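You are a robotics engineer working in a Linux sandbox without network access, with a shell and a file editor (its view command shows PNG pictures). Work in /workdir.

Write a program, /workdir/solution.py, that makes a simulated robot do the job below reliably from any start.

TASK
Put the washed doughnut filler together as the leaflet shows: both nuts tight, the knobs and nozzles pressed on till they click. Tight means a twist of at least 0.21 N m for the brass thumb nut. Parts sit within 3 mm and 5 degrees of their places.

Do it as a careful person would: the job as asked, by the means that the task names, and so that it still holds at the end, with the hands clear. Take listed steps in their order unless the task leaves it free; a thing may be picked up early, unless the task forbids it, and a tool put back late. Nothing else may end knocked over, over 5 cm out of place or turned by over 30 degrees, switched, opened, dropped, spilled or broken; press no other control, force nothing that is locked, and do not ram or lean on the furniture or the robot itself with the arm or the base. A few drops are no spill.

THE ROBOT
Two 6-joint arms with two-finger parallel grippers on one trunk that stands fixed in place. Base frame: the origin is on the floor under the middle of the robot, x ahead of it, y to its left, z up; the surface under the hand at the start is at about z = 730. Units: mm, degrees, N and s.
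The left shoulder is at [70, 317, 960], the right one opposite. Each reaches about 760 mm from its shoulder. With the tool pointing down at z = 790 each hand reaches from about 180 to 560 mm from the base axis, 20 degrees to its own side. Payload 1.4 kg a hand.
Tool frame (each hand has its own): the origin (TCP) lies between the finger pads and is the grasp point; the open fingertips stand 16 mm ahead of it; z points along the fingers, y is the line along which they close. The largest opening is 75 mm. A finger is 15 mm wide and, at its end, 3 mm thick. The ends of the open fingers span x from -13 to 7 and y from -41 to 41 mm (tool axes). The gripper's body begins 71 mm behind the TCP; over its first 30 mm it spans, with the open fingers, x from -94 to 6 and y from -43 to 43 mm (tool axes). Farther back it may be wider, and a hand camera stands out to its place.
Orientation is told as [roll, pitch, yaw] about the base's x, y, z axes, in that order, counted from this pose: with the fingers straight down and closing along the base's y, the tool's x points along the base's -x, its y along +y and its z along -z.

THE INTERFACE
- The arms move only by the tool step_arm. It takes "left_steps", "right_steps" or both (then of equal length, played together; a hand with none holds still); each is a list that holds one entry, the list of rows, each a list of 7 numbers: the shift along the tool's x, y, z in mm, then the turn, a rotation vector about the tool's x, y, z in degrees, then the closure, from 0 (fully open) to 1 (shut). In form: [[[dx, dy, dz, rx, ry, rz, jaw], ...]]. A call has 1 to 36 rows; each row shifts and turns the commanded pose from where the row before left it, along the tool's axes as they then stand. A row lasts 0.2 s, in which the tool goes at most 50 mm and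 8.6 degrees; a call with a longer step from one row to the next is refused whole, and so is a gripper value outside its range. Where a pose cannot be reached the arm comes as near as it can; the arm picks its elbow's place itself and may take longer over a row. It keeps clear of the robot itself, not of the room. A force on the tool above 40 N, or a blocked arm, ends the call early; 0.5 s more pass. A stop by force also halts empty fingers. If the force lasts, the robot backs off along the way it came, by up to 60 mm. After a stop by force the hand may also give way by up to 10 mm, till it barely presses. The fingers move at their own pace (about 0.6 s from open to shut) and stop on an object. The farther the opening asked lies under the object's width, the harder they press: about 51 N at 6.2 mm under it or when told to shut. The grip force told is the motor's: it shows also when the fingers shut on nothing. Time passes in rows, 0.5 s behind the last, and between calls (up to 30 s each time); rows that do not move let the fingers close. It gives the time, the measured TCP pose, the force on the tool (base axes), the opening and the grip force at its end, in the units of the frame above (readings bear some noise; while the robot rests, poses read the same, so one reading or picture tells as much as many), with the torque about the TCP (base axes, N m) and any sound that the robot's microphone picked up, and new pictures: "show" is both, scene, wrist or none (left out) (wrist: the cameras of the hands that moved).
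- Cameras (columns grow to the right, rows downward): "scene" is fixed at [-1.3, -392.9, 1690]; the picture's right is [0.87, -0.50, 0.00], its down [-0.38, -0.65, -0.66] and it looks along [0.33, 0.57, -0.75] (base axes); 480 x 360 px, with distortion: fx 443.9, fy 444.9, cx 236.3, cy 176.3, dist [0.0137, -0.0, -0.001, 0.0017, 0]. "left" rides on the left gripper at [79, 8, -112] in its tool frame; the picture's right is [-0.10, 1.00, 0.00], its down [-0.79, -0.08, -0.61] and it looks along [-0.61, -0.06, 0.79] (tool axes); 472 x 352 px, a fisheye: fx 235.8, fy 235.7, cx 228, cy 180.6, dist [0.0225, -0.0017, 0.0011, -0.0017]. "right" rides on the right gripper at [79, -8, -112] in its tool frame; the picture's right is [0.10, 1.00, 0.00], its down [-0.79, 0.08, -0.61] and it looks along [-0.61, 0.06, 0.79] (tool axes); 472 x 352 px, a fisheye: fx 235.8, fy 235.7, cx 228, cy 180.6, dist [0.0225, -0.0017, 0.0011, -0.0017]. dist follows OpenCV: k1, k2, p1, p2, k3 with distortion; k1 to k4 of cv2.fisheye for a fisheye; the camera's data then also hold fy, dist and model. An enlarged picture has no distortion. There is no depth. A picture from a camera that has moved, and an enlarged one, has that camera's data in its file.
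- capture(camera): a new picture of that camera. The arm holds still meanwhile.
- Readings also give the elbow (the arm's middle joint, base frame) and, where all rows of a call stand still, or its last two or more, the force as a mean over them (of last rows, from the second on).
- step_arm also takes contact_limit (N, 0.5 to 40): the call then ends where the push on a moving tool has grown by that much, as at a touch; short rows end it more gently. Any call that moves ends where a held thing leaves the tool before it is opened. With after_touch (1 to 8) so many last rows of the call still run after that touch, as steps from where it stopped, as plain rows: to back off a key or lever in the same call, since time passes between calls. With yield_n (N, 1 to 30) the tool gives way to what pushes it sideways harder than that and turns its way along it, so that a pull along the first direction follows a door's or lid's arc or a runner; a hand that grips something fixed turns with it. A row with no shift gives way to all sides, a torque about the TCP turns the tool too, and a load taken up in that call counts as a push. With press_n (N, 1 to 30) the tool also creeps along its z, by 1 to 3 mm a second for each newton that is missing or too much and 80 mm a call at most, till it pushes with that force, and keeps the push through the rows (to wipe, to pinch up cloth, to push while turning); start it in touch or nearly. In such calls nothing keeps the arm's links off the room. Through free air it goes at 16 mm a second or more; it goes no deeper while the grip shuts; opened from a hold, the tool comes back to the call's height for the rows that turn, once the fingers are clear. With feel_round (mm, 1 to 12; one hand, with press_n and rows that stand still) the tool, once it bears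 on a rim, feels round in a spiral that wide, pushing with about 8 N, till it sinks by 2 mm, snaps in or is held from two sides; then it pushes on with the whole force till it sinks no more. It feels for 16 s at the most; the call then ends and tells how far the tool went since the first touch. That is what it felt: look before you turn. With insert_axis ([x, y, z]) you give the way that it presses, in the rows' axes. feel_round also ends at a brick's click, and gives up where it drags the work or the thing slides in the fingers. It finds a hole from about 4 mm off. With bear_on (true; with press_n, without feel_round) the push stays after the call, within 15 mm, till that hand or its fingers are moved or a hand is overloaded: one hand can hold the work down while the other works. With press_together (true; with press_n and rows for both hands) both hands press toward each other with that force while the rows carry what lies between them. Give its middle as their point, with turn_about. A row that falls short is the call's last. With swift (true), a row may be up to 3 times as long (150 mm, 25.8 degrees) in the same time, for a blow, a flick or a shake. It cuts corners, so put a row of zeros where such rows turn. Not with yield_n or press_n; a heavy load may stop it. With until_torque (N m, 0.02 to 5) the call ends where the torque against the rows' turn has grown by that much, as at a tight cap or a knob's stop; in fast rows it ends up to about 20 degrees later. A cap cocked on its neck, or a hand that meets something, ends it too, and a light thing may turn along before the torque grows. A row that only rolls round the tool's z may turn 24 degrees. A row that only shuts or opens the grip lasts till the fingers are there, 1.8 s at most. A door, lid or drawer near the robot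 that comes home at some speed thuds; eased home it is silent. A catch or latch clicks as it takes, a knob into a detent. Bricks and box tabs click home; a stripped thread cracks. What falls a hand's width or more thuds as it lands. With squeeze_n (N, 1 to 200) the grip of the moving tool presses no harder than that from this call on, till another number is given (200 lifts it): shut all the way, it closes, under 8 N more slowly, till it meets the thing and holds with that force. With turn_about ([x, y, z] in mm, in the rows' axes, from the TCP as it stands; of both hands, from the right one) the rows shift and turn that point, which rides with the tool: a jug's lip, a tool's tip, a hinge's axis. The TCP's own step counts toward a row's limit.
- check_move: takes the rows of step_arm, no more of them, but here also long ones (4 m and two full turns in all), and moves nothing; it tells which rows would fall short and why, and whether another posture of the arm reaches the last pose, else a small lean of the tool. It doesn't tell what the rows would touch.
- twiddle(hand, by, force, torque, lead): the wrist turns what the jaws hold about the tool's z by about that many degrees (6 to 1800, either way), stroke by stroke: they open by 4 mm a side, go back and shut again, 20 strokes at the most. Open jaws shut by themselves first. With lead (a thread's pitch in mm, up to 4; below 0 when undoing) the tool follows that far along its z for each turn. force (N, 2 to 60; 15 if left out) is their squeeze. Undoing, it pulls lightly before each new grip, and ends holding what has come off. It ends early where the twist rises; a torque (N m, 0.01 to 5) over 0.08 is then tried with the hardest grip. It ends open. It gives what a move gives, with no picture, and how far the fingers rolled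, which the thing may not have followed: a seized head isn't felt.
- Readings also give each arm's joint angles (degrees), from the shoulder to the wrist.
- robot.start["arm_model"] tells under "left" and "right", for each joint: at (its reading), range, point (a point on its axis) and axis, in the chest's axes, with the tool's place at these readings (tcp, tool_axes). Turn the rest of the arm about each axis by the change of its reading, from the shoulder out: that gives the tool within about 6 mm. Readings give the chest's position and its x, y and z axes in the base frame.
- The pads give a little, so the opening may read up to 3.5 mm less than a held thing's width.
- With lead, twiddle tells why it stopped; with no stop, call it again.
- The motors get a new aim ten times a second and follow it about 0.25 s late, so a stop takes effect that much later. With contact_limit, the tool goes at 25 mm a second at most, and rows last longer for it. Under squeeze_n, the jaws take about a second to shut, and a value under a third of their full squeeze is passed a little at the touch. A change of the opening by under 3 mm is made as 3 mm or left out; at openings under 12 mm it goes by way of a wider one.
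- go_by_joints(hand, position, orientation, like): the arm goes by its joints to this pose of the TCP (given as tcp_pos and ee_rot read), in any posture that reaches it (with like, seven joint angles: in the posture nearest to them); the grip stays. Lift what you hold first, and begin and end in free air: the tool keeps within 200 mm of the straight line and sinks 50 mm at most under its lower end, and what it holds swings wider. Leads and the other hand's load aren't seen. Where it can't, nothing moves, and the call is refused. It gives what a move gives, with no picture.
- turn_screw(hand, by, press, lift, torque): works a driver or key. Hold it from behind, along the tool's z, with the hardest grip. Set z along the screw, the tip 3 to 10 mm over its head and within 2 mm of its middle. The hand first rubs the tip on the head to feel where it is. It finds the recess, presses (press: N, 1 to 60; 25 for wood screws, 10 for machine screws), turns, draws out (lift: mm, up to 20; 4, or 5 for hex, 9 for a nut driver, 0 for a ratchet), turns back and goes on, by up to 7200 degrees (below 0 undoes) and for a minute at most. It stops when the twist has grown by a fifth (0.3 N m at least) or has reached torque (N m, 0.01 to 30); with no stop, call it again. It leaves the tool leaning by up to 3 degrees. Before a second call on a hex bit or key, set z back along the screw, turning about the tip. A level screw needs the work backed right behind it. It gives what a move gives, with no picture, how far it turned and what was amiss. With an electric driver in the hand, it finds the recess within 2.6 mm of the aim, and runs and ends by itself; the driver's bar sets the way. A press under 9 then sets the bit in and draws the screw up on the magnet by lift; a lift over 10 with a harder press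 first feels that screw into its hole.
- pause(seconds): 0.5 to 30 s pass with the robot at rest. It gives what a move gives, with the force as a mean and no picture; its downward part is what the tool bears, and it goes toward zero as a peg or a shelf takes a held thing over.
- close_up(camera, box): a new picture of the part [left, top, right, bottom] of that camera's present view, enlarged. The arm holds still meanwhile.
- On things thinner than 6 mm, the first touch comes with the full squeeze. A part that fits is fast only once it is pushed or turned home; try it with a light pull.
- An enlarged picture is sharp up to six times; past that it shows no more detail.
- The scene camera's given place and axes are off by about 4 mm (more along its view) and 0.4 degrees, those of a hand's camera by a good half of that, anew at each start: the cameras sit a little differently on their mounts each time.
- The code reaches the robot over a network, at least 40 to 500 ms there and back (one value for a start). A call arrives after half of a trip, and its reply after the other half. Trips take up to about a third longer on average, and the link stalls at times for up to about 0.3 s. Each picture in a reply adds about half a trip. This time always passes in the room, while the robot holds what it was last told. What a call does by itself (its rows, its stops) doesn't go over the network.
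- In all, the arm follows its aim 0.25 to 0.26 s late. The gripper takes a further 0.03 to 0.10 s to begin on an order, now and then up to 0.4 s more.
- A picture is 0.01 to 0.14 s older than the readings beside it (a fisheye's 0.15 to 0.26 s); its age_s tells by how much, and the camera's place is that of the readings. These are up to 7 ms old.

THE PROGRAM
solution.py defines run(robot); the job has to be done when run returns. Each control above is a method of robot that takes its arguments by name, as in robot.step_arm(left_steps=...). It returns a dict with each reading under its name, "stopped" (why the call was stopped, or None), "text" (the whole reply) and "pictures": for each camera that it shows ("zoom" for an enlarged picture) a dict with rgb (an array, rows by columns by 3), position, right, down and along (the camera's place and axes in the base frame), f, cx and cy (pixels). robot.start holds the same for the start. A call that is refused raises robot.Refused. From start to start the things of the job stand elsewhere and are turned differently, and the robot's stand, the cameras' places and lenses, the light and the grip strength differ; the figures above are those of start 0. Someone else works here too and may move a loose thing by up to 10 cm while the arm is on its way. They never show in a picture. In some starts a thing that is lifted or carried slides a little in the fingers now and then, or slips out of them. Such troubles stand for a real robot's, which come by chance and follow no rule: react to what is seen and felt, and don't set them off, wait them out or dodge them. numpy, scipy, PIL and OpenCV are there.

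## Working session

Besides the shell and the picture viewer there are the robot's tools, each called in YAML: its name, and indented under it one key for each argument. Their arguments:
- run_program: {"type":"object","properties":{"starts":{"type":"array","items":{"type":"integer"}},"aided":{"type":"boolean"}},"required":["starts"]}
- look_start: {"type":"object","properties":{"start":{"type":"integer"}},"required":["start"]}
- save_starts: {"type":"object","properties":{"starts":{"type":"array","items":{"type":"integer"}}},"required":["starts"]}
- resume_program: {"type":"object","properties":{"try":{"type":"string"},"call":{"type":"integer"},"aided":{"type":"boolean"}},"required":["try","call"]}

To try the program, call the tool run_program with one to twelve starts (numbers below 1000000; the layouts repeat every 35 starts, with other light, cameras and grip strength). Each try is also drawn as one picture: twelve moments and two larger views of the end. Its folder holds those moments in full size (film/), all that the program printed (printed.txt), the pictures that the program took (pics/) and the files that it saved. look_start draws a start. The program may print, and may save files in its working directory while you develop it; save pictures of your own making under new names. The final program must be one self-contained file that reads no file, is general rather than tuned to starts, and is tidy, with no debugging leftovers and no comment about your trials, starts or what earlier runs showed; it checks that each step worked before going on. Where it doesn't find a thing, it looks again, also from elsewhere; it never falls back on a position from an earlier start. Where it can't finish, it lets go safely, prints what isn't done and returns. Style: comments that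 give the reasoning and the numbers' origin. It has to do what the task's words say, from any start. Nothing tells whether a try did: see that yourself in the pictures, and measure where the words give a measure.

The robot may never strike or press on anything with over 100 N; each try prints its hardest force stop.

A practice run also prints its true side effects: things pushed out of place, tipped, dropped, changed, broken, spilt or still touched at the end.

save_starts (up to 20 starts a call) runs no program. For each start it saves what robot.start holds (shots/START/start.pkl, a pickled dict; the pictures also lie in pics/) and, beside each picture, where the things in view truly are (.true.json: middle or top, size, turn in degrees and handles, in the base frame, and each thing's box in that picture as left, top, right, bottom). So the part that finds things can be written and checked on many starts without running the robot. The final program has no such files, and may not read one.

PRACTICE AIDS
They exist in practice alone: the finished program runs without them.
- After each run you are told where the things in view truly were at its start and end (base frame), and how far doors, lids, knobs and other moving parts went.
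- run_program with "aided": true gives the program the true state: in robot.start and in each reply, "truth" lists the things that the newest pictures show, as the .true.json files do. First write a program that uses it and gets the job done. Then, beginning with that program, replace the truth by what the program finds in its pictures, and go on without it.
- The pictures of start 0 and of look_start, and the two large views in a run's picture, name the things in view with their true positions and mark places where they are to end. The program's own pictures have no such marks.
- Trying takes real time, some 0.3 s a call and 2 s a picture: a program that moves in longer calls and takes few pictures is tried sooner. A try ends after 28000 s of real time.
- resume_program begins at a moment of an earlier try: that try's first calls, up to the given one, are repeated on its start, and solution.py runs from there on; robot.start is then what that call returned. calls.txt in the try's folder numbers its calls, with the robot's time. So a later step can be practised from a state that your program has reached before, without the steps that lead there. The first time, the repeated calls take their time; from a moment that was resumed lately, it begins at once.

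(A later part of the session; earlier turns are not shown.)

View /workdir/runs/056_start396/film.png

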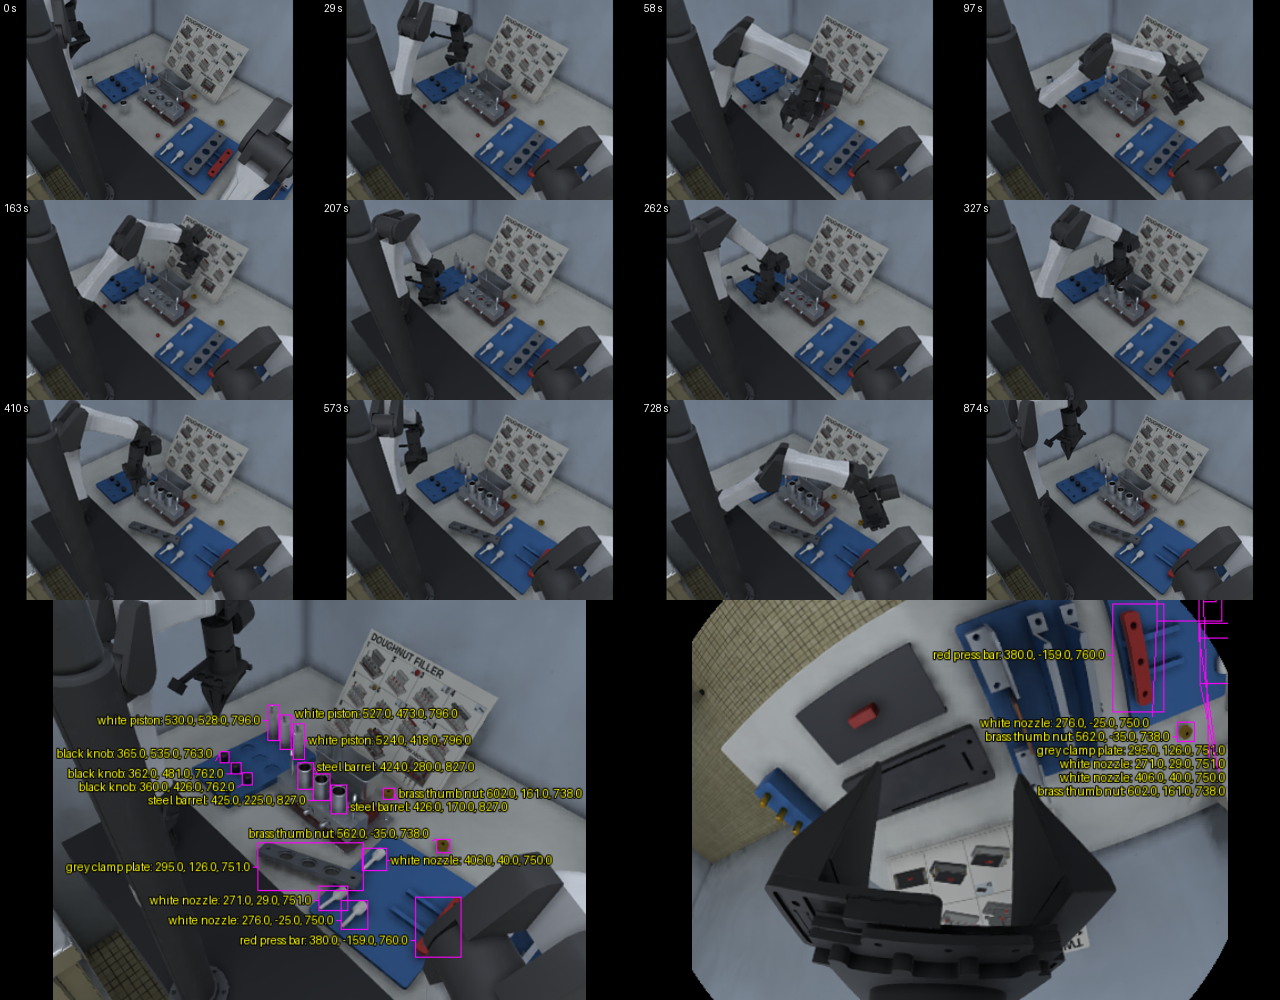

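```bash
cd /workdir; ls runs/056_start396 runs/056_start396/film; ls runs/056_start396/pics | wc -l; cat runs/056_start396/printed.txt | head -40; sed -n 225,330p runs/056_start396/calls.txt | cut -c1-170
```

```text
runs/056_start396:
calls.txt
film
film.png
pics
printed.txt
solution.py

runs/056_start396/film:
00_0s.png
01_29s.png
02_58s.png
03_97s.png
04_163s.png
05_207s.png
06_262s.png
07_327s.png
08_410s.png
09_573s.png
10_728s.png
11_874s.png
414
Trying again because the plate slipped out of the fingers.
Trying again because no plate is to be seen.
Trying again because no plate is to be seen.
Trying again because the plate lies where it cannot be got at.
Trying again because the plate lies where it cannot be got at.
Trying again because the plate lies where it cannot be got at.
Trying again because the plate lies where it cannot be got at.
Stopped because the plate lies where it cannot be got at. Not done: put on a plate; put on a nut; put on a nut; run a nut down; run a nut down; tighten a nut; tighten a nut; tighten a nut; put on a piston; put on a piston; put on a piston; put on a bar; put on a knob; put on a knob; put on a knob; put on a nozzle; put on a nozzle; put on a nozzle
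225 380.4 s close_up
226 382.1 s step_arm
227 385.6 s step_arm
228 385.7 s capture
229 386.1 s close_up
230 386.4 s close_up
231 388.7 s step_arm
232 390.8 s step_arm
233 392.2 s step_arm
234 393.8 s step_arm
235 395.8 s step_arm
236 400.9 s step_arm
237 401.7 s go_by_joints
238 404.3 s step_arm
239 404.4 s capture
240 410.1 s step_arm
241 410.2 s capture
242 412.9 s step_arm
243 413.0 s capture
244 415.4 s step_arm
245 415.6 s capture
246 429.1 s step_arm
247 429.2 s capture
248 429.6 s close_up
249 429.7 s close_up
250 434.7 s step_arm
251 434.8 s capture
252 438.3 s step_arm
253 438.4 s capture
254 441.0 s step_arm
255 441.2 s capture
256 444.0 s step_arm
257 444.3 s capture
258 447.7 s step_arm
259 447.9 s capture
260 451.0 s step_arm
261 451.1 s capture
262 453.4 s step_arm
263 453.5 s capture
264 458.0 s step_arm
265 458.1 s capture
266 460.5 s step_arm
267 460.6 s capture
268 464.5 s step_arm
269 464.6 s capture
270 468.1 s step_arm
271 468.2 s capture
272 471.9 s step_arm
273 472.0 s capture
274 506.7 s step_arm
275 506.8 s capture
276 507.1 s close_up
277 508.9 s capture
278 509.2 s close_up
279 514.0 s step_arm
280 514.1 s capture
281 514.5 s close_up
282 514.6 s close_up
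283 522.4 s step_arm
284 522.5 s capture
285 527.1 s step_arm
286 527.2 s capture
287 531.5 s step_arm
288 531.7 s capture
289 543.0 s step_arm
290 543.1 s capture
291 545.4 s step_arm
292 545.5 s capture
293 549.0 s step_arm
294 549.1 s capture
295 553.8 s step_arm
296 553.9 s capture
297 556.4 s step_arm
298 556.5 s capture
299 560.0 s step_arm
300 560.1 s capture
301 563.2 s step_arm
302 563.3 s capture
303 567.2 s step_arm
304 567.3 s capture
305 573.0 s step_arm
306 573.2 s capture
307 577.4 s step_arm
308 577.5 s capture
309 580.7 s step_arm
310 580.8 s capture
311 583.0 s step_arm
312 583.1 s capture
313 616.5 s step_arm
314 616.6 s capture
315 616.9 s close_up
316 623.5 s step_arm
317 623.6 s capture
318 626.1 s step_arm
319 626.2 s capture
320 628.7 s step_arm
321 628.8 s capture
322 631.0 s step_arm
323 631.1 s capture
324 642.8 s step_arm
325 642.9 s capture
326 643.2 s close_up
327 650.7 s step_arm
328 650.8 s capture
329 651.0 s close_up
330 658.1 s step_arm
```

```bash
cd /workdir && sed -n 420,700p solution.py
```

```text
NUT = Kind("nut", nut_shape(), BRASS, (28, 28, 16), 0.6, [(2.5, 28, 0), (5, 28, 3), (0, 28, 3)])
PISTON = Kind("piston", piston_shape(), GREY, (27, 27, 119), 0.7, [(24, 27, 0), (0, 27, 1)])
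KNOB = Kind("knob", knob_shape(), BLACK, (24, 24, 25), 0.1, [(3, 24, 0)])
NOZZLE = Kind("nozzle", nozzle_shape(), GREY, (22, 22, 70), 0.1,
              [(-22, 22, 0), (4, 7.8, 0.5), (24, 7.8, 1), (27, 7.8, 1.2), (30, 7.8, 2)],
              lying=99.8)    # on the bench it rests on its cup and its tip
PLATE = Kind("plate", slab_shape(50, 236, [(y, 14.4) for y in ROW] + [(y, 4.8) for y in STUDS]),
             GREY, (50, 236, 12), 2.5, [(0, 50, 0), (12, 50, 1), (-12, 50, 1)], False)
BAR = Kind("bar", slab_shape(26, 150, [(y, 4.8) for y in ROW]),
           RED, (26, 150, 12), 0.6, [(y, 26, abs(y) / 25) for y in (0, 14, -14, 52, -52)], False)
TIPS = Kind("fingertips", tips_shape(), GREY, (14, 14, 6), 0, [])    # the shut ones, as a thing to push with
# The radius of a ring that only a part's foot has: a hole, or a boss that may stand out by 5 mm.
MARKS = {BARREL: (6.9, [0]), NUT: (7.6, [0, 2.5, 5])}
SMALL = BALL, NUT, KNOB
KINDS = [BALL, NUT, BAR, PLATE, PISTON, NOZZLE, KNOB, BARREL]    # the easiest to see come first

# What each tray is made to hold, and where.
DEEP_TRAY_HOLDS = ([(KNOB, shift((0, y, 32.5))) for y in ROW]
                   + [(PISTON, shift((165, y, 65.5))) for y in ROW])
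FLAT_TRAY_HOLDS = ([(PLATE, shift((0, 0, 30)) @ turn(Z, 90)), (BAR, shift((0, -68, 30)) @ turn(Z, 90))]
                   + [(NOZZLE, shift((x, y, 20.3)) @ turn(Y, -90)) for x, y in CRADLES])


# ---------------------------------------------------------------------------------------------
# Pictures
# ---------------------------------------------------------------------------------------------
class View:
    """One picture, and the frame of the camera that took it."""

    def __init__(self, picture, camera, blinds=(), white=None, screens=()):
        """Blinds are the corners of things right before the lens, screens the solids of the robot farther off."""
        self.camera, self.pose, self.screens = camera, camera.pose, list(screens)
        self.focal = np.array([picture["f"], picture.get("fy", picture["f"])], np.float32)
        self.centre = np.array([picture["cx"], picture["cy"]], np.float32)
        self.fisheye = picture["dist"] if picture.get("model") == "fisheye" else None
        rgb = cv2.GaussianBlur(picture["rgb"].astype(np.float32), (0, 0), 0.7)
        self.white = white_of(rgb) if white is None else white
        self.image = np.clip(rgb * (130 / self.white), 0, 255).astype(np.uint8)
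        self.grain = 0.4 + 1.5 * np.percentile(norm(np.diff(rgb[::3], axis=1) * 130 / self.white), 35) / 3 ** 0.5
        self.clear = np.zeros(rgb.shape[:2], np.uint8)
        self.clear[4:-4, 4:-4] = 1
        if self.fisheye is not None:   # the lens leaves the corners black, from 1.15 f on
            self.clear &= norm(np.indices(self.clear.shape).T - self.centre[::-1]).T < 1.13 * self.focal[0]
        self.whole, self.maps, self.matched = self.clear, {}, 0
        self.blind(blinds)

    def blind(self, blinds):
        clear = self.whole.copy()
        for corners in blinds:
            hull = cv2.convexHull(np.clip(self.project(corners), -3000, 3000).astype(np.int32))
            cv2.fillConvexPoly(clear, hull, 0)
        self.clear = self.fresh = cv2.erode(clear, np.ones((5, 5), np.uint8))

    def kept(self, camera, outlines):
        """The view for a later search, blind to the edges that known things account for."""
        view = copy.copy(self)
        view.camera, view.maps, view.fresh = camera, {}, self.fresh.copy()
        for points, tangents, step in outlines:
            ends = self.project(points[:, None] + 0.6 * step * tangents[:, None] * [[-1], [1]])
            cv2.polylines(view.fresh, np.round(ends).astype(np.int32), False, 0, 4)
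        return view

    @property
    def eye(self):
        return place_of(self.pose)

    def project(self, points):
        local = (points - self.eye.astype(points.dtype)) @ self.pose[:3, :3].astype(points.dtype)
        if self.fisheye is None:
            scale = 1 / np.maximum(local[..., 2], 1e-3)
        else:
            off_axis = np.hypot(local[..., 0], local[..., 1]) + 1e-6
            theta = np.arctan2(off_axis, local[..., 2])
            k1, k2, k3, k4 = map(float, self.fisheye)
            square = np.minimum(theta * theta, 1.5)
            scale = theta * (1 + square * (k1 + square * (k2 + square * (k3 + square * k4)))) / off_axis
        return local[..., :2] * scale[..., None] * self.focal + self.centre

    def cell(self, pixels):
        """Row and column of the nearest pixel; outside the picture, of its (masked) border."""
        height, width = self.clear.shape
        return (np.clip(pixels[..., 1] + 0.5, 0, height - 1).astype(int),
                np.clip(pixels[..., 0] + 0.5, 0, width - 1).astype(int))

    def shows(self, points):
        return (self.clear[self.cell(self.project(points))] > 0) & in_sight(self.screens, points, self.eye)

    def tint(self, points, colour):
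        """How like a colour the picture is at these points, from 0 to 1."""
        rgb, (shares, stray, level) = self.image[self.cell(self.project(points))] + 3.0, colour
        too_bright = (rgb.mean(-1) - level).clip(0) / 15
        return np.exp(-0.5 * ((norm(rgb / rgb.sum(-1, keepdims=True) - shares) / stray) ** 2 + too_bright ** 2))

    def lines(self, points, tangents):
        """Where edge samples show: pixels, and unit vectors along and across the edge."""
        pixels = self.project(points)
        along = unit(self.project(points + 0.1 * tangents) - pixels)
        return pixels, along, along[..., ::-1] * [-1, 1]

    def edges_near(self, lines, doubt):
        """For each sample, how far across it the likeliest edge lies (px) and its weight (0 to 1)."""
        pixels, along, across = lines
        half = int(min(26, 2.5 * doubt.max() + 3))
        steps = np.arange(-half, half + 1.0)
        spots = np.float32(pixels[:, None] + steps[:, None] * across[:, None])
        picture = self.image.astype(np.float32)
        before, middle, after = (cv2.remap(picture, spots + np.float32(side * along[:, None]), None,
                                           cv2.INTER_LINEAR, borderMode=cv2.BORDER_REPLICATE)
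                                 for side in (-1.5, 0, 1.5))
        profile = (before + middle + after) / 3
        # Grey levels per pixel across the edge, less what an edge of another direction would add.
        slope = (norm(profile[:, 2:] - profile[:, :-2]) / 2 - 0.2 * norm(after - before)[:, 1:-1]) / 3 ** 0.5
        left, here, right = slope[:, :-2], slope[:, 1:-1], slope[:, 2:]
        peaks = here * (here >= left) * (here >= right)
        steps = steps[2:-2]
        best = np.argmax(np.minimum(peaks, 12) * np.exp(-0.5 * (steps / doubt[:, None]) ** 2), 1)
        left, here, right, peak = (a[np.arange(len(best)), best] for a in (left, here, right, peaks))
        miss = steps[best] + np.clip(0.5 * (left - right) / (left - 2 * here + right - 1e-6), -0.5, 0.5)
        return miss, self.strength(peak) / (1 + (miss / (0.8 * doubt)) ** 2) ** 2

    def strength(self, slope):
        """0 for a slope that the picture's grain may give, 1 for one that is surely an edge."""
        return np.clip((slope - self.grain) / (1 + self.grain), 0, 1)

    def edge_maps(self, slack):
        """For each of 8 directions: is there such an edge within `slack` px, beyond chance?"""
        if slack not in self.maps:
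            dx, dy = (cv2.Sobel(self.image, cv2.CV_32F, 1 - i, i, scale=1 / 8) for i in (0, 1))
            xx, xy, yy = ((a * b).mean(2) for a, b in ((dx, dx), (dx, dy), (dy, dy)))
            layers = []
            for a in np.arange(8) * np.pi / 8:
                square = np.abs(xx * np.cos(a) ** 2 + xy * np.sin(2 * a) + yy * np.sin(a) ** 2)
                slope = np.sqrt(square) - 2 * np.sqrt(np.abs(xx + yy - square))
                layer = np.float32(self.strength(slope) * self.fresh)
                layer = cv2.dilate(layer, np.ones((2 * slack - 1,) * 2, np.uint8))
                layers.append(cv2.GaussianBlur(layer, (0, 0), 0.6 * slack))
            layers = np.array(layers)
            self.maps[slack] = np.int8(100 * (layers - 0.7 * layers.mean(0)))
        return self.maps[slack]

    def busy(self, points):
        """How much unexplained edge there is within some 10 px of each point."""
        if "busy" not in self.maps:
            self.maps["busy"] = cv2.blur(self.edge_maps(2).max(0).clip(0).astype(np.uint8), (21, 21))
        return self.maps["busy"][self.cell(self.project(points))] / 100

    def votes(self, points, tangents, offsets, slack):
        """The summed edge evidence for an outline at each of many offsets, and the samples' count."""
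        across = self.lines(points, tangents)[2]
        layer = np.round(np.arctan2(across[:, 1], across[:, 0]) * 8 / np.pi).astype(int) % 8
        row, column = self.cell(self.project(np.float32(points) + np.float32(offsets[:, None])))
        clear = self.fresh[row, column]
        return (self.edge_maps(slack)[layer, row, column] * clear).sum(1) / 100, clear.sum(1)


def camera_of(picture):
    """The pose of the camera that took a picture, as the robot tells it."""
    pose = shift(picture["position"])
    pose[:3, :3] = Rotation.from_matrix(np.transpose([picture[k] for k in ("right", "down", "along")])).as_matrix()
    return pose


def white_of(rgb):
    """The bench's colour: that of the bright and nearly grey pixels."""
    pixels = rgb[::4, ::4].reshape(-1, 3)
    pixels = pixels[np.ptp(pixels, axis=1) < 0.22 * pixels.max(1)]
    bright = pixels.sum(1)
    return np.median(pixels[bright > 0.6 * np.percentile(bright, 90)], 0) + 1


# ---------------------------------------------------------------------------------------------
# What is where. The arms' links, the cameras and all things form a tree of frames whose small
# errors are the state of one Kalman filter; each picture corrects them by the edges it shows.
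# ---------------------------------------------------------------------------------------------
class Frame:
    """A pose within a parent: a known motion (a joint, say), then a part that is estimated."""

    def __init__(self, parent, local, slot=None, shape=None):
        self.parent, self.local, self.slot, self.shape = parent, local, slot, shape
        self.motion = np.eye(4)
        self.pivot = place_of(local).copy()

    @property
    def base(self):
        return self.parent.pose @ self.motion if self.parent else self.motion

    @property
    def pose(self):
        return self.base @ self.local


class Scene:
    SIZE = 6 * 53

    def __init__(self):
        self.frames = []
        self.cov = np.zeros((self.SIZE, self.SIZE))
        self.things = []     # the frames that fill space
        self.anchor = self.add(None, np.eye(4), [0] * 6, BODY)    # bolted down: all else is told from it

    def add(self, parent, local, doubt, shape=None):
        start = 6 * len(self.frames)
        self.frames.append(Frame(parent, local, slice(start, start + 6), shape))
        self.reset(self.frames[-1], parent, local, doubt)
        return self.frames[-1]

    def reset(self, frame, parent, local, doubt, pivot=None):
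        """Start a frame afresh; doubt is along and about the parent's axes, in mm and degrees."""
        frame.parent, frame.local = parent, local
        frame.pivot = place_of(local).copy() if pivot is None else pivot
        self.cov[frame.slot] = self.cov[:, frame.slot] = 0
        self.loosen(frame, doubt)

    def set_down(self, frame, pose, doubt):
        self.reset(frame, self.anchor, inverse(self.anchor.pose) @ pose, doubt)

    def lose(self, part):
        """Stop counting on a part. Its frame stays where it was last, as a hint for the search."""
        self.set_down(part, part.pose, [0] * 6)
        self.things.remove(part)

    def loosen(self, frame, doubt):
        self.cov[frame.slot, frame.slot] += np.diag(np.square(doubt))

    def fade(self, frame, share, doubt):
        """Keep only a share of what is known of an error that is `doubt` in size."""
        frame.local = between(np.eye(4), frame.local, share)
        self.cov[frame.slot] *= share
        self.cov[:, frame.slot] *= share
        self.loosen(frame, np.multiply(doubt, np.sqrt(1 - share ** 2)))

    def save(self):
        return self.cov.copy(), [(f, f.parent, f.local, f.pivot) for f in self.frames]

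    def restore(self, state):
        self.cov = state[0].copy()
        for frame, parent, local, pivot in state[1]:
            frame.parent, frame.local, frame.pivot = parent, local, pivot

    def solids(self, without=()):
        return [s for thing in self.things if thing not in without for s in thing.shape.solids_at(thing.pose)]

    def lever(self, frame, about):
        """The matrix that turns the state into this frame's twist about a point."""
        matrix = np.zeros((6, self.SIZE))
        while frame:
            if frame.slot:
                base = frame.base
                axes, arm = base[:3, :3], about - apply(base, frame.pivot[None])[0]
                block = matrix[:, frame.slot]
                block[:3, :3] = block[3:, 3:] = axes
                block[:3, 3:] = np.radians(np.cross(axes.T, arm).T)
            frame = frame.parent
        return matrix

    def samples(self, view, things, solids):
        """For each thing, which of its edge samples the view should show."""
        points = [thing.shape.outline(thing.pose, view.eye)[0] for thing in things]
        joined = np.concatenate(points)
        seen = view.shows(joined)
        seen[seen] = in_sight(solids, joined[seen], view.eye)
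        return np.split(seen, np.cumsum([len(p) for p in points])[:-1])

    def first_guess(self, things, view):
        """The state that explains the sideways shift at which the things' edges match best."""
        masks = self.samples(view, things, self.solids())
        points, tangents = (np.concatenate(a)[np.concatenate(masks)][::3]
                            for a in zip(*[thing.shape.outline(thing.pose, view.eye) for thing in things]))
        if len(points) < 20:
            return np.zeros(self.SIZE)
        about = points.mean(0)
        across = np.linalg.svd(unit(about - view.eye)[None])[2][1:]
        largest = things[np.argmax([mask.sum() for mask in masks])]
        row = across @ (self.lever(largest, about) - self.lever(view.camera, about))[:3]
        cov = row @ self.cov @ row.T + 0.3 * np.eye(2)
        shifts = lattice(*[np.linspace(-4, 4, 35)] * 2)
        shifts = shifts[norm(shifts) <= 4] @ np.linalg.cholesky(cov).T
        votes = view.votes(points, tangents, shifts @ across, 2)[0]
        return self.cov @ row.T @ np.linalg.solve(cov, shifts[np.argmax(votes)])

    def fit(self, things, views, rounds=5, widest=10.0, guess=None):
```

```bash
cd /workdir && ls runs/056_start396/pics | grep png | sed -n 110,210p | tr '\n' ' '; cat tmp/pp.py; sed -n 200,226p runs/056_start396/calls.txt | tr '\n' ';'
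```

```text
274_left.png 276_left.png 278_left.png 280_left.png 281_zoom.png 282_zoom.png 285_left.png 287_left.png 289_left.png 291_left.png 293_left.png 295_left.png 297_left.png 300_left.png 302_left.png 304_left.png 306_left.png 308_left.png 311_left.png 312_zoom.png 313_left.png 314_zoom.png 316_left.png 317_zoom.png 318_zoom.png 320_left.png 322_left.png 324_left.png 327_left.png 329_left.png 331_left.png 333_left.png 335_left.png 337_left.png 339_left.png 341_left.png 344_left.png 346_left.png 348_left.png 350_left.png 353_left.png 354_zoom.png 356_left.png 358_left.png 360_left.png 362_left.png 364_left.png 365_zoom.png 368_left.png 369_zoom.png 371_left.png 373_left.png 375_left.png 376_zoom.png 378_left.png 379_zoom.png 381_left.png 382_zoom.png 385_left.png 386_zoom.png 388_left.png 390_left.png 392_left.png 394_left.png 395_zoom.png 397_left.png 400_left.png 402_left.png 403_zoom.png 404_left.png 405_zoom.png 407_left.png 409_left.png 411_left.png 414_left.png 415_zoom.png 416_left.png 417_zoom.png 418_left.png 419_zoom.png 420_left.png 421_zoom.png 423_left.png 425_left.png 427_left.png 429_left.png 431_left.png 433_left.png 435_left.png 437_left.png 440_left.png 442_left.png 444_left.png 446_left.png 449_left.png 450_zoom.png 452_left.png 453_zoom.png # pp.py RUNDIR names... cols width : the program's own pictures
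import sys,glob,cv2,numpy as np
ims=[]; w=int(sys.argv[-1]); c=int(sys.argv[-2])
for n in sys.argv[2].split(','):
    im=cv2.imread(glob.glob('/workdir/runs/%s/pics/%s_*.png'%(sys.argv[1],n))[0]); sc=w/max(im.shape[:2])
    im=cv2.resize(np.clip(im*(150/np.percentile(im,75)),0,255).astype(np.uint8),None,fx=sc,fy=sc,interpolation=cv2.INTER_AREA); o=np.zeros((w,w,3),np.uint8); o[:im.shape[0],:im.shape[1]]=im[:w,:w]
    cv2.putText(o,n,(3,14),0,.5,(0,255,255),1); ims.append(o)
ims+=[0*ims[0]]*(-len(ims)%c); cv2.imwrite('/workdir/tmp/s.png',np.vstack([np.hstack(ims[i:i+c]) for i in range(0,len(ims),c)]))
200 336.4 s close_up;201 338.2 s step_arm;202 343.1 s step_arm;203 343.2 s capture;204 345.9 s close_up;205 350.3 s step_arm;206 350.4 s capture;207 352.4 s step_arm;208 354.5 s step_arm;209 356.0 s step_arm;210 357.9 s step_arm;211 364.3 s step_arm;212 364.4 s capture;213 364.8 s close_up;214 366.8 s step_arm;215 366.9 s close_up;216 368.6 s step_arm;217 370.4 s step_arm;218 372.1 s step_arm;219 373.7 s step_arm;220 375.1 s step_arm;221 376.2 s step_arm;222 378.4 s step_arm;223 379.7 s capture;224 380.2 s close_up;225 380.4 s close_up;226 382.1 s step_arm;
```

```bash
cd /workdir && python tmp/pp.py 056_start396 311,312,313,314,316,317,318,353,354 3 420
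```

```text
(no output)
```

View /workdir/tmp/s.png

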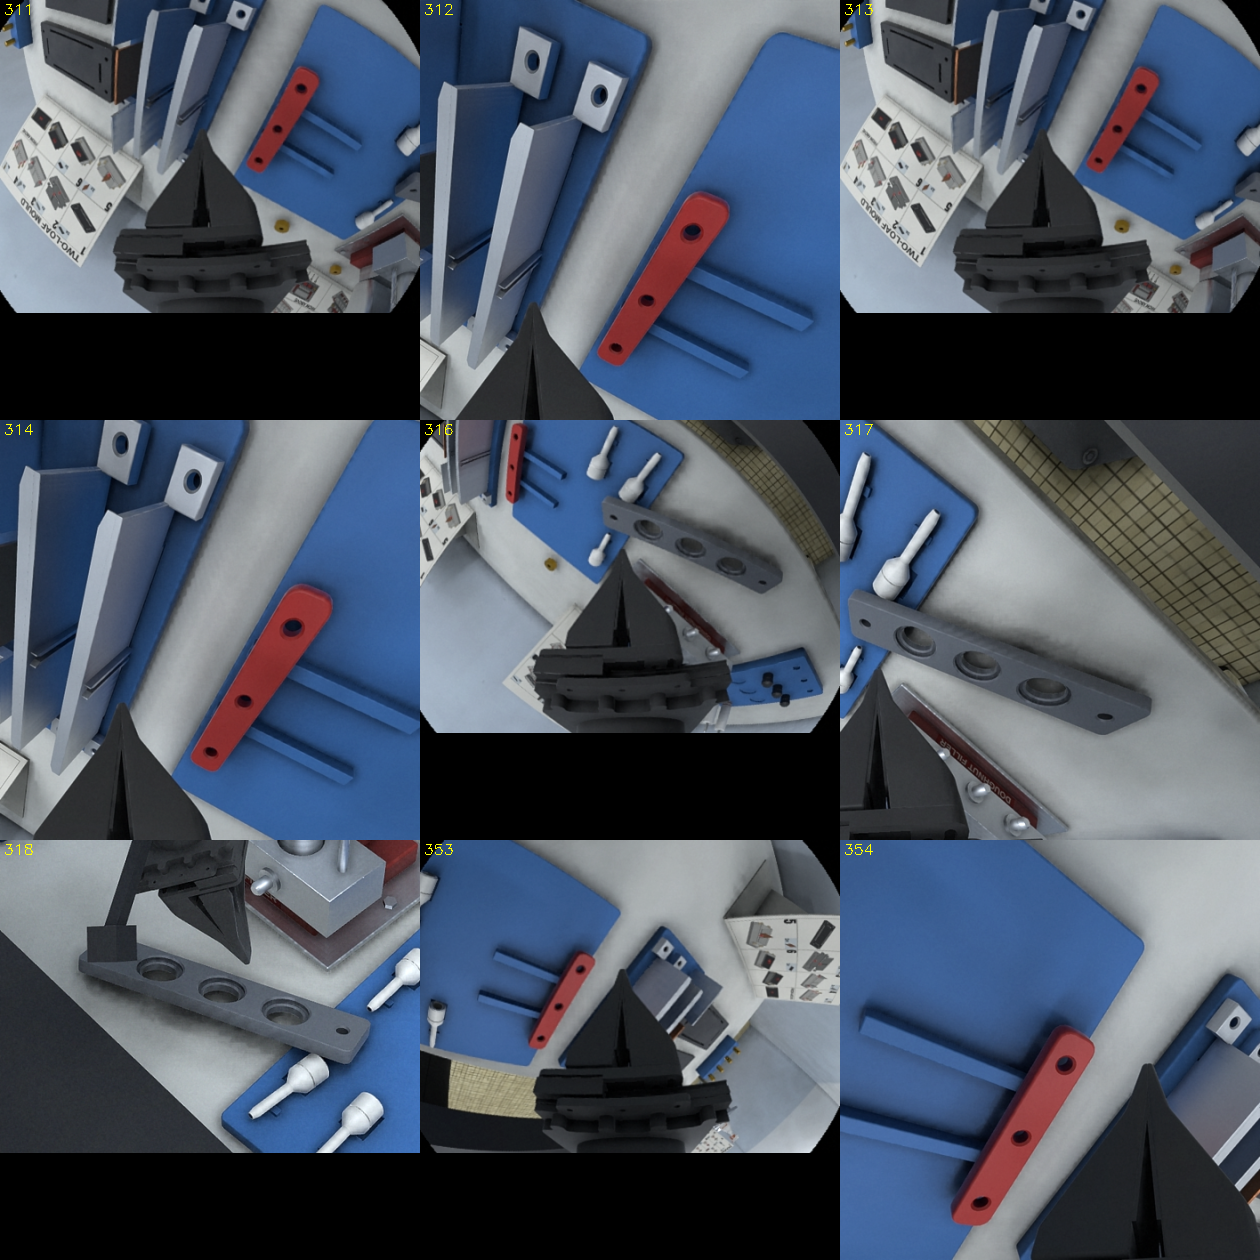

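```bash
cd /workdir && ls src; cat src/i_bench.py
```

```text
a_math.py
b_shape.py
c_parts.py
d_view.py
e_scene.py
f_arm.py
g_search.py
h_grasp.py
i_bench.py
j_hands.py
k_job.py
# ---------------------------------------------------------------------------------------------
# Looking round the bench
# ---------------------------------------------------------------------------------------------
class Bench:
    """What is known of the bench, and the ways of finding out more."""

    def __init__(self, robot):
        self.scene = scene = Scene()
        self.left, self.right = (Arm(robot, scene, side) for side in ("left", "right"))
        self.left.other, self.right.other, self.body = self.right, self.left, scene.anchor
        self.watcher = Watcher(robot, scene, (self.left, self.right))
        self.deep_tray, self.flat_tray, self.leaflet, self.room = (
            scene.add(None, np.eye(4), [0] * 6, shape) for shape in (DEEP_TRAY, FLAT_TRAY, LEAFLET, ROOM))
        self.parts = [self.new_part(kind) for kind in [BALL] * 3 + [NUT] * 2 + [BARREL] * 3]
        self.trays = (self.deep_tray, DEEP_TRAY_HOLDS), (self.flat_tray, FLAT_TRAY_HOLDS)
        for tray, holds in self.trays:
            self.parts += [self.new_part(kind, tray, local) for kind, local in holds]
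        self.views, self.chance = [], np.random.default_rng(0)

    def new_part(self, kind, parent=None, local=np.eye(4)):
        part = self.scene.add(parent, local, SEATED, kind.shape)
        part.kind, part.lie, part.has_fallen = kind, LEVEL, False
        return part

    def picture(self, eye, points=None):
        """A view from an arm's camera or the watcher's: the whole of it, or enlarged round these points."""
        if points is None:
            return eye.view(eye.robot.capture(camera=eye.side)["pictures"][eye.side])
        eye.lens.pose = eye.camera.pose
        pixels, size = eye.lens.project(points), np.array(eye.lens.clear.shape[::-1])
        border, least = (8, 30) if eye is self.watcher else (15, 50)    # 30 px make the sharpest picture
        half = np.clip(np.ptp(pixels, axis=0).max() / 2 + border, least, 150)
        middle = np.clip((pixels.min(0) + pixels.max(0)) / 2, half + 1, size - 1 - half)
        box = [int(v) for v in (*(middle - half), *(middle + half))]
        return eye.view(eye.robot.close_up(camera=eye.side, box=box)["pictures"]["zoom"])

    def look(self, eye, points=None, without=()):
        """Take a picture and correct the scene by it. Gives the view."""
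        scene, view = self.scene, self.picture(eye, points)
        things = [thing for thing in scene.things if thing is not self.leaflet and thing not in without]
        before, is_rough = scene.save(), points is None or eye is self.watcher
        guess = scene.first_guess([thing for thing in things if thing is not eye.load], view) if is_rough else None
        matched, expected = sum(scene.fit(things, [view], 6, 4 if is_rough else 7, guess).values())
        # A true match finds half of the edges or more. Short of that, the fit starts again from errors drawn at random.
        for _ in range(16 * (points is None and expected > 150)):
            if matched > 0.42 * expected:
                break
            first = scene.save()
            scene.restore(before)
            drawn = self.chance.multivariate_normal(guess, 0.2 * scene.cov, check_valid="ignore", method="eigh")
            again = sum(scene.fit(things, [view], 9, 10, drawn).values())
            note("again", matched / expected, again[0] / (again[1] + 1), again[1])
            if again[0] > 0.45 * max(again[1], 0.8 * expected):
                matched, expected = again
            else:
                scene.restore(first)
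                view.pose = eye.camera.pose
        note("look", eye, view, things, matched, expected)
        if matched < 0.25 * expected:
            scene.restore(before)
            view.pose = eye.camera.pose
        view.matched = matched * (matched > 0.3 * expected)
        return view

    def side_views(self, part, points, spots=None):
        """The watcher's view round these points, unless the part, or these spots of it, are hidden from it."""
        lens, spots = self.watcher.lens, apply(part.pose, part.shape.hull) if spots is None else spots
        lens.pose = self.watcher.camera.pose
        seen = lens.shows(spots) & in_sight(self.scene.solids([part]) + self.watcher.screens(), spots, lens.eye)
        views = [self.look(self.watcher, points, [part])] if seen.mean() > 0.2 else []
        return [view for view in views if view.matched > 25]    # or else it is not known just where it looks

    def keep(self, view):
        """Keep a view for searching."""
        self.views.append(self.scene.kept(view, self.scene.things))

    def find_fixtures(self):
        """Look down from high up, to the front and to either side, till all four are found."""
        scene, arm = self.scene, self.left
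        # The filler is bolted down before the left arm, with a tray on either side. Another kit lies farther right.
        wanted = [(self.body, (280, 540), (120, 380)), (self.deep_tray, (180, 480), (400, 640)),
                  (self.flat_tray, (240, 560), (-200, 80))]
        self.right.park()
        for azimuth, radius, tilt in ((25, 325, 3), (0, 325, 3), (-30, 325, 3), (-30, 380, 18), (-5, 380, 18),
                                      (30, 380, 18), (15, 285, 3), (-15, 285, 3), (40, 340, 8), (-40, 340, 8)):
            arm.find_way(joints_of(tool_at(arm, azimuth, radius, 990, tilt), arm.shoulder))
            was_lost = self.body not in scene.things
            view = self.look(arm) if scene.things else self.picture(arm)
            for fixture, xs, ys in wanted:
                if fixture not in scene.things:
                    held = [part for part in self.parts if part.parent is fixture]
                    find_fixture(scene, [view], [fixture] + held, xs, ys)
            if self.body not in scene.things:
                continue
            if was_lost:
                scene.reset(self.room, self.body, np.eye(4), (5, 1, 0.3, 0, 0, 0.7))
                scene.things.append(self.room)
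            self.keep(view)
            if len(self.views) >= 3 and all(fixture in scene.things for fixture, _, _ in wanted):
                x, y, _ = apply(self.body.pose, 230 * X[None])[0]    # the leaflet stands behind the filler
                find_fixture(scene, self.views, [self.leaflet], (x - 60, x + 60), (y - 140, y + 140), 0.28)
            if self.leaflet in scene.things:
                self.views = [scene.kept(view, scene.things) for view in self.views]
                return
        raise Mishap("the filler, its trays or its leaflet are not to be seen")

    def vantages(self, arm):
        """Tool poses to look from, well clear of what is known and above anything that is not."""
        poses = tool_at(arm, *lattice(range(-60, 81, 14), range(230, 600, 70), (880, 930, 980),
                                      (-12, 8, 28), (-85, 0, 85)).T)
        joints = arm.readings_for(poses)
        clear = arm.gaps(np.nan_to_num(joints), 75, self.scene.solids([arm.load]), True).min(1) > 19
        # With the elbow bent more the arm nears the trunk, and stretched more it is less exact.
        return poses[clear & (arm.spare(joints) > 5) & (joints[:, 2] < 58) & (joints[:, 2] > -48)]

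    def sights(self, arm, cameras, points, within=None):
        """How well each camera pose shows each point (within a part): 1 from 250 mm, less from farther off."""
        solids = self.scene.solids([part for part in self.parts if part.kind is BALL or part is within])
        merit, arm.lens.pose = np.zeros((len(cameras), len(points))), arm.camera.pose
        arm.lens.blind(arm.blinds() + [apply(load.pose, load.shape.hull) for load in [arm.load] if load])
        for row, arm.lens.pose in zip(merit, cameras):
            row[:] = arm.lens.shows(points) * (250 / norm(points - arm.lens.eye).clip(250)) ** 2
            row[row > 0] *= in_sight(solids, points[row > 0], arm.lens.eye)
        return merit

    def places(self, step, middle=None, radius=np.inf):
        """A lattice of places on the bench, as far as the arms reach."""
        places = apply(self.body.pose, lattice(np.arange(-220, 290, step), np.arange(-440, 520, step), [0]))
        return places if middle is None else places[norm((places - middle)[:, :2]) < radius]

    def scan(self, places, most):
        """Take the views that add most to what the kept ones show of these places."""
        arm, solids = self.left, self.scene.solids()
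        points = np.column_stack([places[:, :2], floor_at(solids, places) + 12])
        points = points[gap(solids, points, 12) > 8]
        poses = self.vantages(arm)
        poses = self.chance.permutation(poses)[:300]
        merits = self.sights(arm, poses @ arm.camera.local, points).clip(max=0.6)
        # Each place is to be seen twice, from 320 mm or less.
        need = 1.2 - self.sights(arm, [view.pose for view in self.views], points).clip(max=0.6).sum(0)
        chosen = []
        while len(chosen) < most:
            gains = (merits * need.clip(0) ** 2).sum(1)
            gains[chosen] = 0
            if gains.max() < 0.5:
                break
            chosen.append(np.argmax(gains))
            need -= merits[chosen[-1]]
        note("scan", len(points), len(chosen), (need > 0.6).mean(), (need > 1.1).mean())
        joints = list(arm.readings_for(poses[chosen])) if chosen else []
        while joints:
            closest = joints.pop(np.argmin(norm((joints - arm.joints) * [2, 2, 2, 1, 1, 0.7])))
            with contextlib.suppress(Mishap):    # the other views will do
                arm.travel(arm.chain(closest)[-1])
                self.keep(self.look(arm))

    def go_to_see(self, *faces, within=None, stay=True, arm=None):
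        """Go where the (left) camera best shows one of these faces (points, normal). Gives which one."""
        arm = arm or self.left
        arm.other.park()
        poses = np.concatenate([[arm.hand.pose], self.vantages(arm)])
        cameras, merits = poses @ arm.camera.local, []
        for points, normal in faces:
            sights = points.mean(0) - place_of(cameras)
            slant, off_centre = angle(-sights, normal), angle(cameras[:, :3, 2], sights)
            # From 35 degrees off its normal, a face shows and so does how far away it is.
            merits.append(self.sights(arm, cameras, points, within).mean(1) * np.interp(slant, (52, 70), (1, 0.1))
                          * np.exp(-((slant - 35) / 50) ** 2 - (off_centre / 60) ** 2))
        worth = np.max(merits, 0) / (1 + norm(place_of(poses) - place_of(arm.hand.pose)) / 1500) + 1e-6
        worth[0] *= stay
        for best in peaks(worth, place_of(poses), 4, 30):
            with contextlib.suppress(Mishap):
                if best:
                    arm.travel(poses[best])
                return np.argmax(merits, 0)[best]
        raise Mishap("there is no way to a place to look from")

    def confirm(self, arm, part, doubt):
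        """Look at a part from where the hand is, and fit it anew. If it is not there, it is lost."""
        scene, hull = self.scene, part.shape.hull + 8 * unit(part.shape.hull)
        views = [self.look(arm, without=[part]), self.look(arm, apply(part.pose, hull), [part]),
                 *self.side_views(part, apply(part.pose, hull))]
        scene.set_down(part, part.pose, doubt)
        if doubt is SUNK:
            shifts = lattice(*[np.arange(-2, 2.1)] * 2, np.arange(-4, 6.1)) @ part.local[:3, :3].T
        else:
            shifts = lattice(*[np.linspace(-1, 1, 41) * (2 if doubt is SEATED else 16)] * 2, [0])
        if refit(scene, part, doubt, views, shifts) < PLAIN:
            scene.lose(part)
            raise Mishap(f"the {part.kind.name} is not where it was")
        return views[1]

    def look_over(self, part, doubt):
        """Confirm a part from above. At a grazing angle, a shift along the line of sight does not show."""
        self.go_to_see((apply(part.pose, part.shape.skin), Z), within=part)
        self.confirm(self.left, part, doubt)

    def tell_ends(self, part, doubt):
        """Confirm a part, and which way round it is, by the ring that only its foot shows."""
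        radius, heights = MARKS[part.kind]
        ends = np.array([np.eye(4), turn(X, 180)]) @ shift(part.kind.size[2] / 2 * Z)
        seen = self.go_to_see(*[(apply(end, 8 * circle(5) + Z), end[:3, 2]) for end in part.pose @ ends])
        view = self.confirm(self.left, part, doubt)
        end = part.pose @ ends[seen]
        tangents = np.cross(Z, circle(30)) @ end[:3, :3].T
        slack = np.full(30, 0.7 * view.focal[0] / norm(view.eye - place_of(end)))
        ring = max(view.edges_near(view.lines(apply(end, radius * circle(30) + off), tangents), slack)[1].mean()
                   for off in lattice((-1.5, 0, 1.5), (-1.5, 0, 1.5), heights))
        note("ends", part, seen, ring)
        if (ring > 0.3) != seen:    # most of it is found where it is there, and a tenth where it is not
            part.local = part.local @ shift(heights[-1] * Z) @ turn(X, 180)
            self.confirm(self.left, part, doubt)

    def best_fit(self, part, guesses, close):
        """How a part lies, as (likeness, pose, doubt), by enlarged views and by guesses (pose, doubt)."""
        scene, views, results = self.scene, self.views[-12:], []

        def best_with(guesses):
            for pose, doubt in guesses:
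                settle(scene, part, pose, doubt, views)
                score = settle(scene, part, part.pose, doubt, close, 6)
                results.append((score * (0.85 if doubt in (ASKEW, LEANING) else 1), part.pose, doubt))
            return max(results, key=lambda result: result[0])

        (score, pose, doubt), middle = best_with(guesses), place_of(guesses[0][0])
        if score < 1.6 * PLAIN:    # it may lie otherwise than guessed
            found = find_part(scene, part, [views[-1], *close], self.places(3, middle, 24), 2)
            score, pose, doubt = best_with(item[1:] for item in found)
        if score < 1.6 * PLAIN and part.kind in SMALL:    # or any way at all, half in a pocket
            middle = blot(scene, part, views + close, middle)
            note("blot", middle)
            if middle is not None:
                found = find_any_way(scene, part, close, middle, self.chance)
                score, pose, doubt = best_with(item[1:] for item in found)
        if 0.6 * PLAIN < score < 1.6 * PLAIN and part.kind is not BALL:
            found = find_near(scene, part, views + close, pose, LEANING, self.chance)
            score, pose, doubt = best_with(item[1:] for item in found)
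        if score > 0.6 * PLAIN and part.kind is KNOB:    # or the other way round
            score, pose, doubt = best_with([(pose @ turn(X, 180), doubt)])
        if 0.6 * PLAIN < score < PLAIN:    # the two cameras may disagree by some mm; the nearer one decides
            score = max(score, 0.75 * settle(scene, part, pose, doubt, close[:1], 12))
        note("inspect", part, [r[0] for r in results] + [score], pose, close)
        return score, pose, doubt

    def inspect(self, part, guesses):
        """Go close, and keep the guess (pose, doubt) that enlarged views bear out, if any."""
        scene, arm, middle = self.scene, self.left, place_of(guesses[0][0])
        spots = middle + 0.5 * part.kind.size.min() * np.array([X, -X, Y, -Y, Z])
        self.go_to_see((spots, Z))
        wide, points = self.look(arm), middle + 0.6 * part.kind.size.max() * np.vstack([np.eye(3), -np.eye(3)])
        close = [self.picture(arm, points), *self.side_views(part, points, spots)]
        self.views.append(scene.kept(wide, scene.things))
        score, pose, doubt = self.best_fit(part, guesses, [scene.kept(view, scene.things) for view in close])
        if score > PLAIN:
            scene.set_down(part, pose, doubt)
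            scene.things.append(part)
            part.lie = doubt
            if part.kind in MARKS:
                self.tell_ends(part, doubt)

    def holders(self, kind):
        """The poses of the trays' empty holders for such a part."""
        poses = [tray.pose @ local for tray, holds in self.trays for held, local in holds if held is kind]
        return [pose for pose in poses if gap(self.scene.solids(), place_of(pose)) > 0]

    def search(self, parts, places, holes):
        """Search the kept views for these parts, all of one kind, and inspect what turns up."""
        scene = self.scene
        found = find_part(scene, parts[0], self.views, places, 20)
        for pose in holes:
            found.append((settle(scene, parts[0], pose, SUNK, self.views), parts[0].pose, SUNK))
            if found[-1][0] < 2 * PLAIN:
                found += find_near(scene, parts[0], self.views, pose, ASKEW, self.chance)
        found.sort(key=lambda item: -item[0])
        for _ in range(len(parts) + 3):
            if not parts or not found or found[0][0] < 0.08:
                break
            spots = np.array([place_of(pose) for _, pose, _ in found])
            near = norm(spots - spots[0]) < 0.8 * parts[0].kind.size.min()
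            with contextlib.suppress(Mishap):
                self.inspect(parts[0], [item[1:] for item, is_near in zip(found, near) if is_near][:4])
            if parts[0] in scene.things:
                self.views = [scene.kept(view, parts[:1]) for view in self.views]
                parts.pop(0)
            found = [item for item, is_near in zip(found, near) if not is_near]

    def lost(self, kind):
        return [part for part in self.parts if part.kind is kind and part not in self.scene.things]

    def find_parts(self, kinds, middle=None, radius=np.inf, holes=()):
        """Look for the parts of these kinds whose place is not known, also in the given holes."""
        self.scan(self.places(25, middle, radius), 12)
        for view in self.views:
            view.pose = view.camera.pose
        for kind in kinds:
            if self.lost(kind):
                self.search(self.lost(kind), self.places(4, middle, radius), [*holes, *self.holders(kind)])
```

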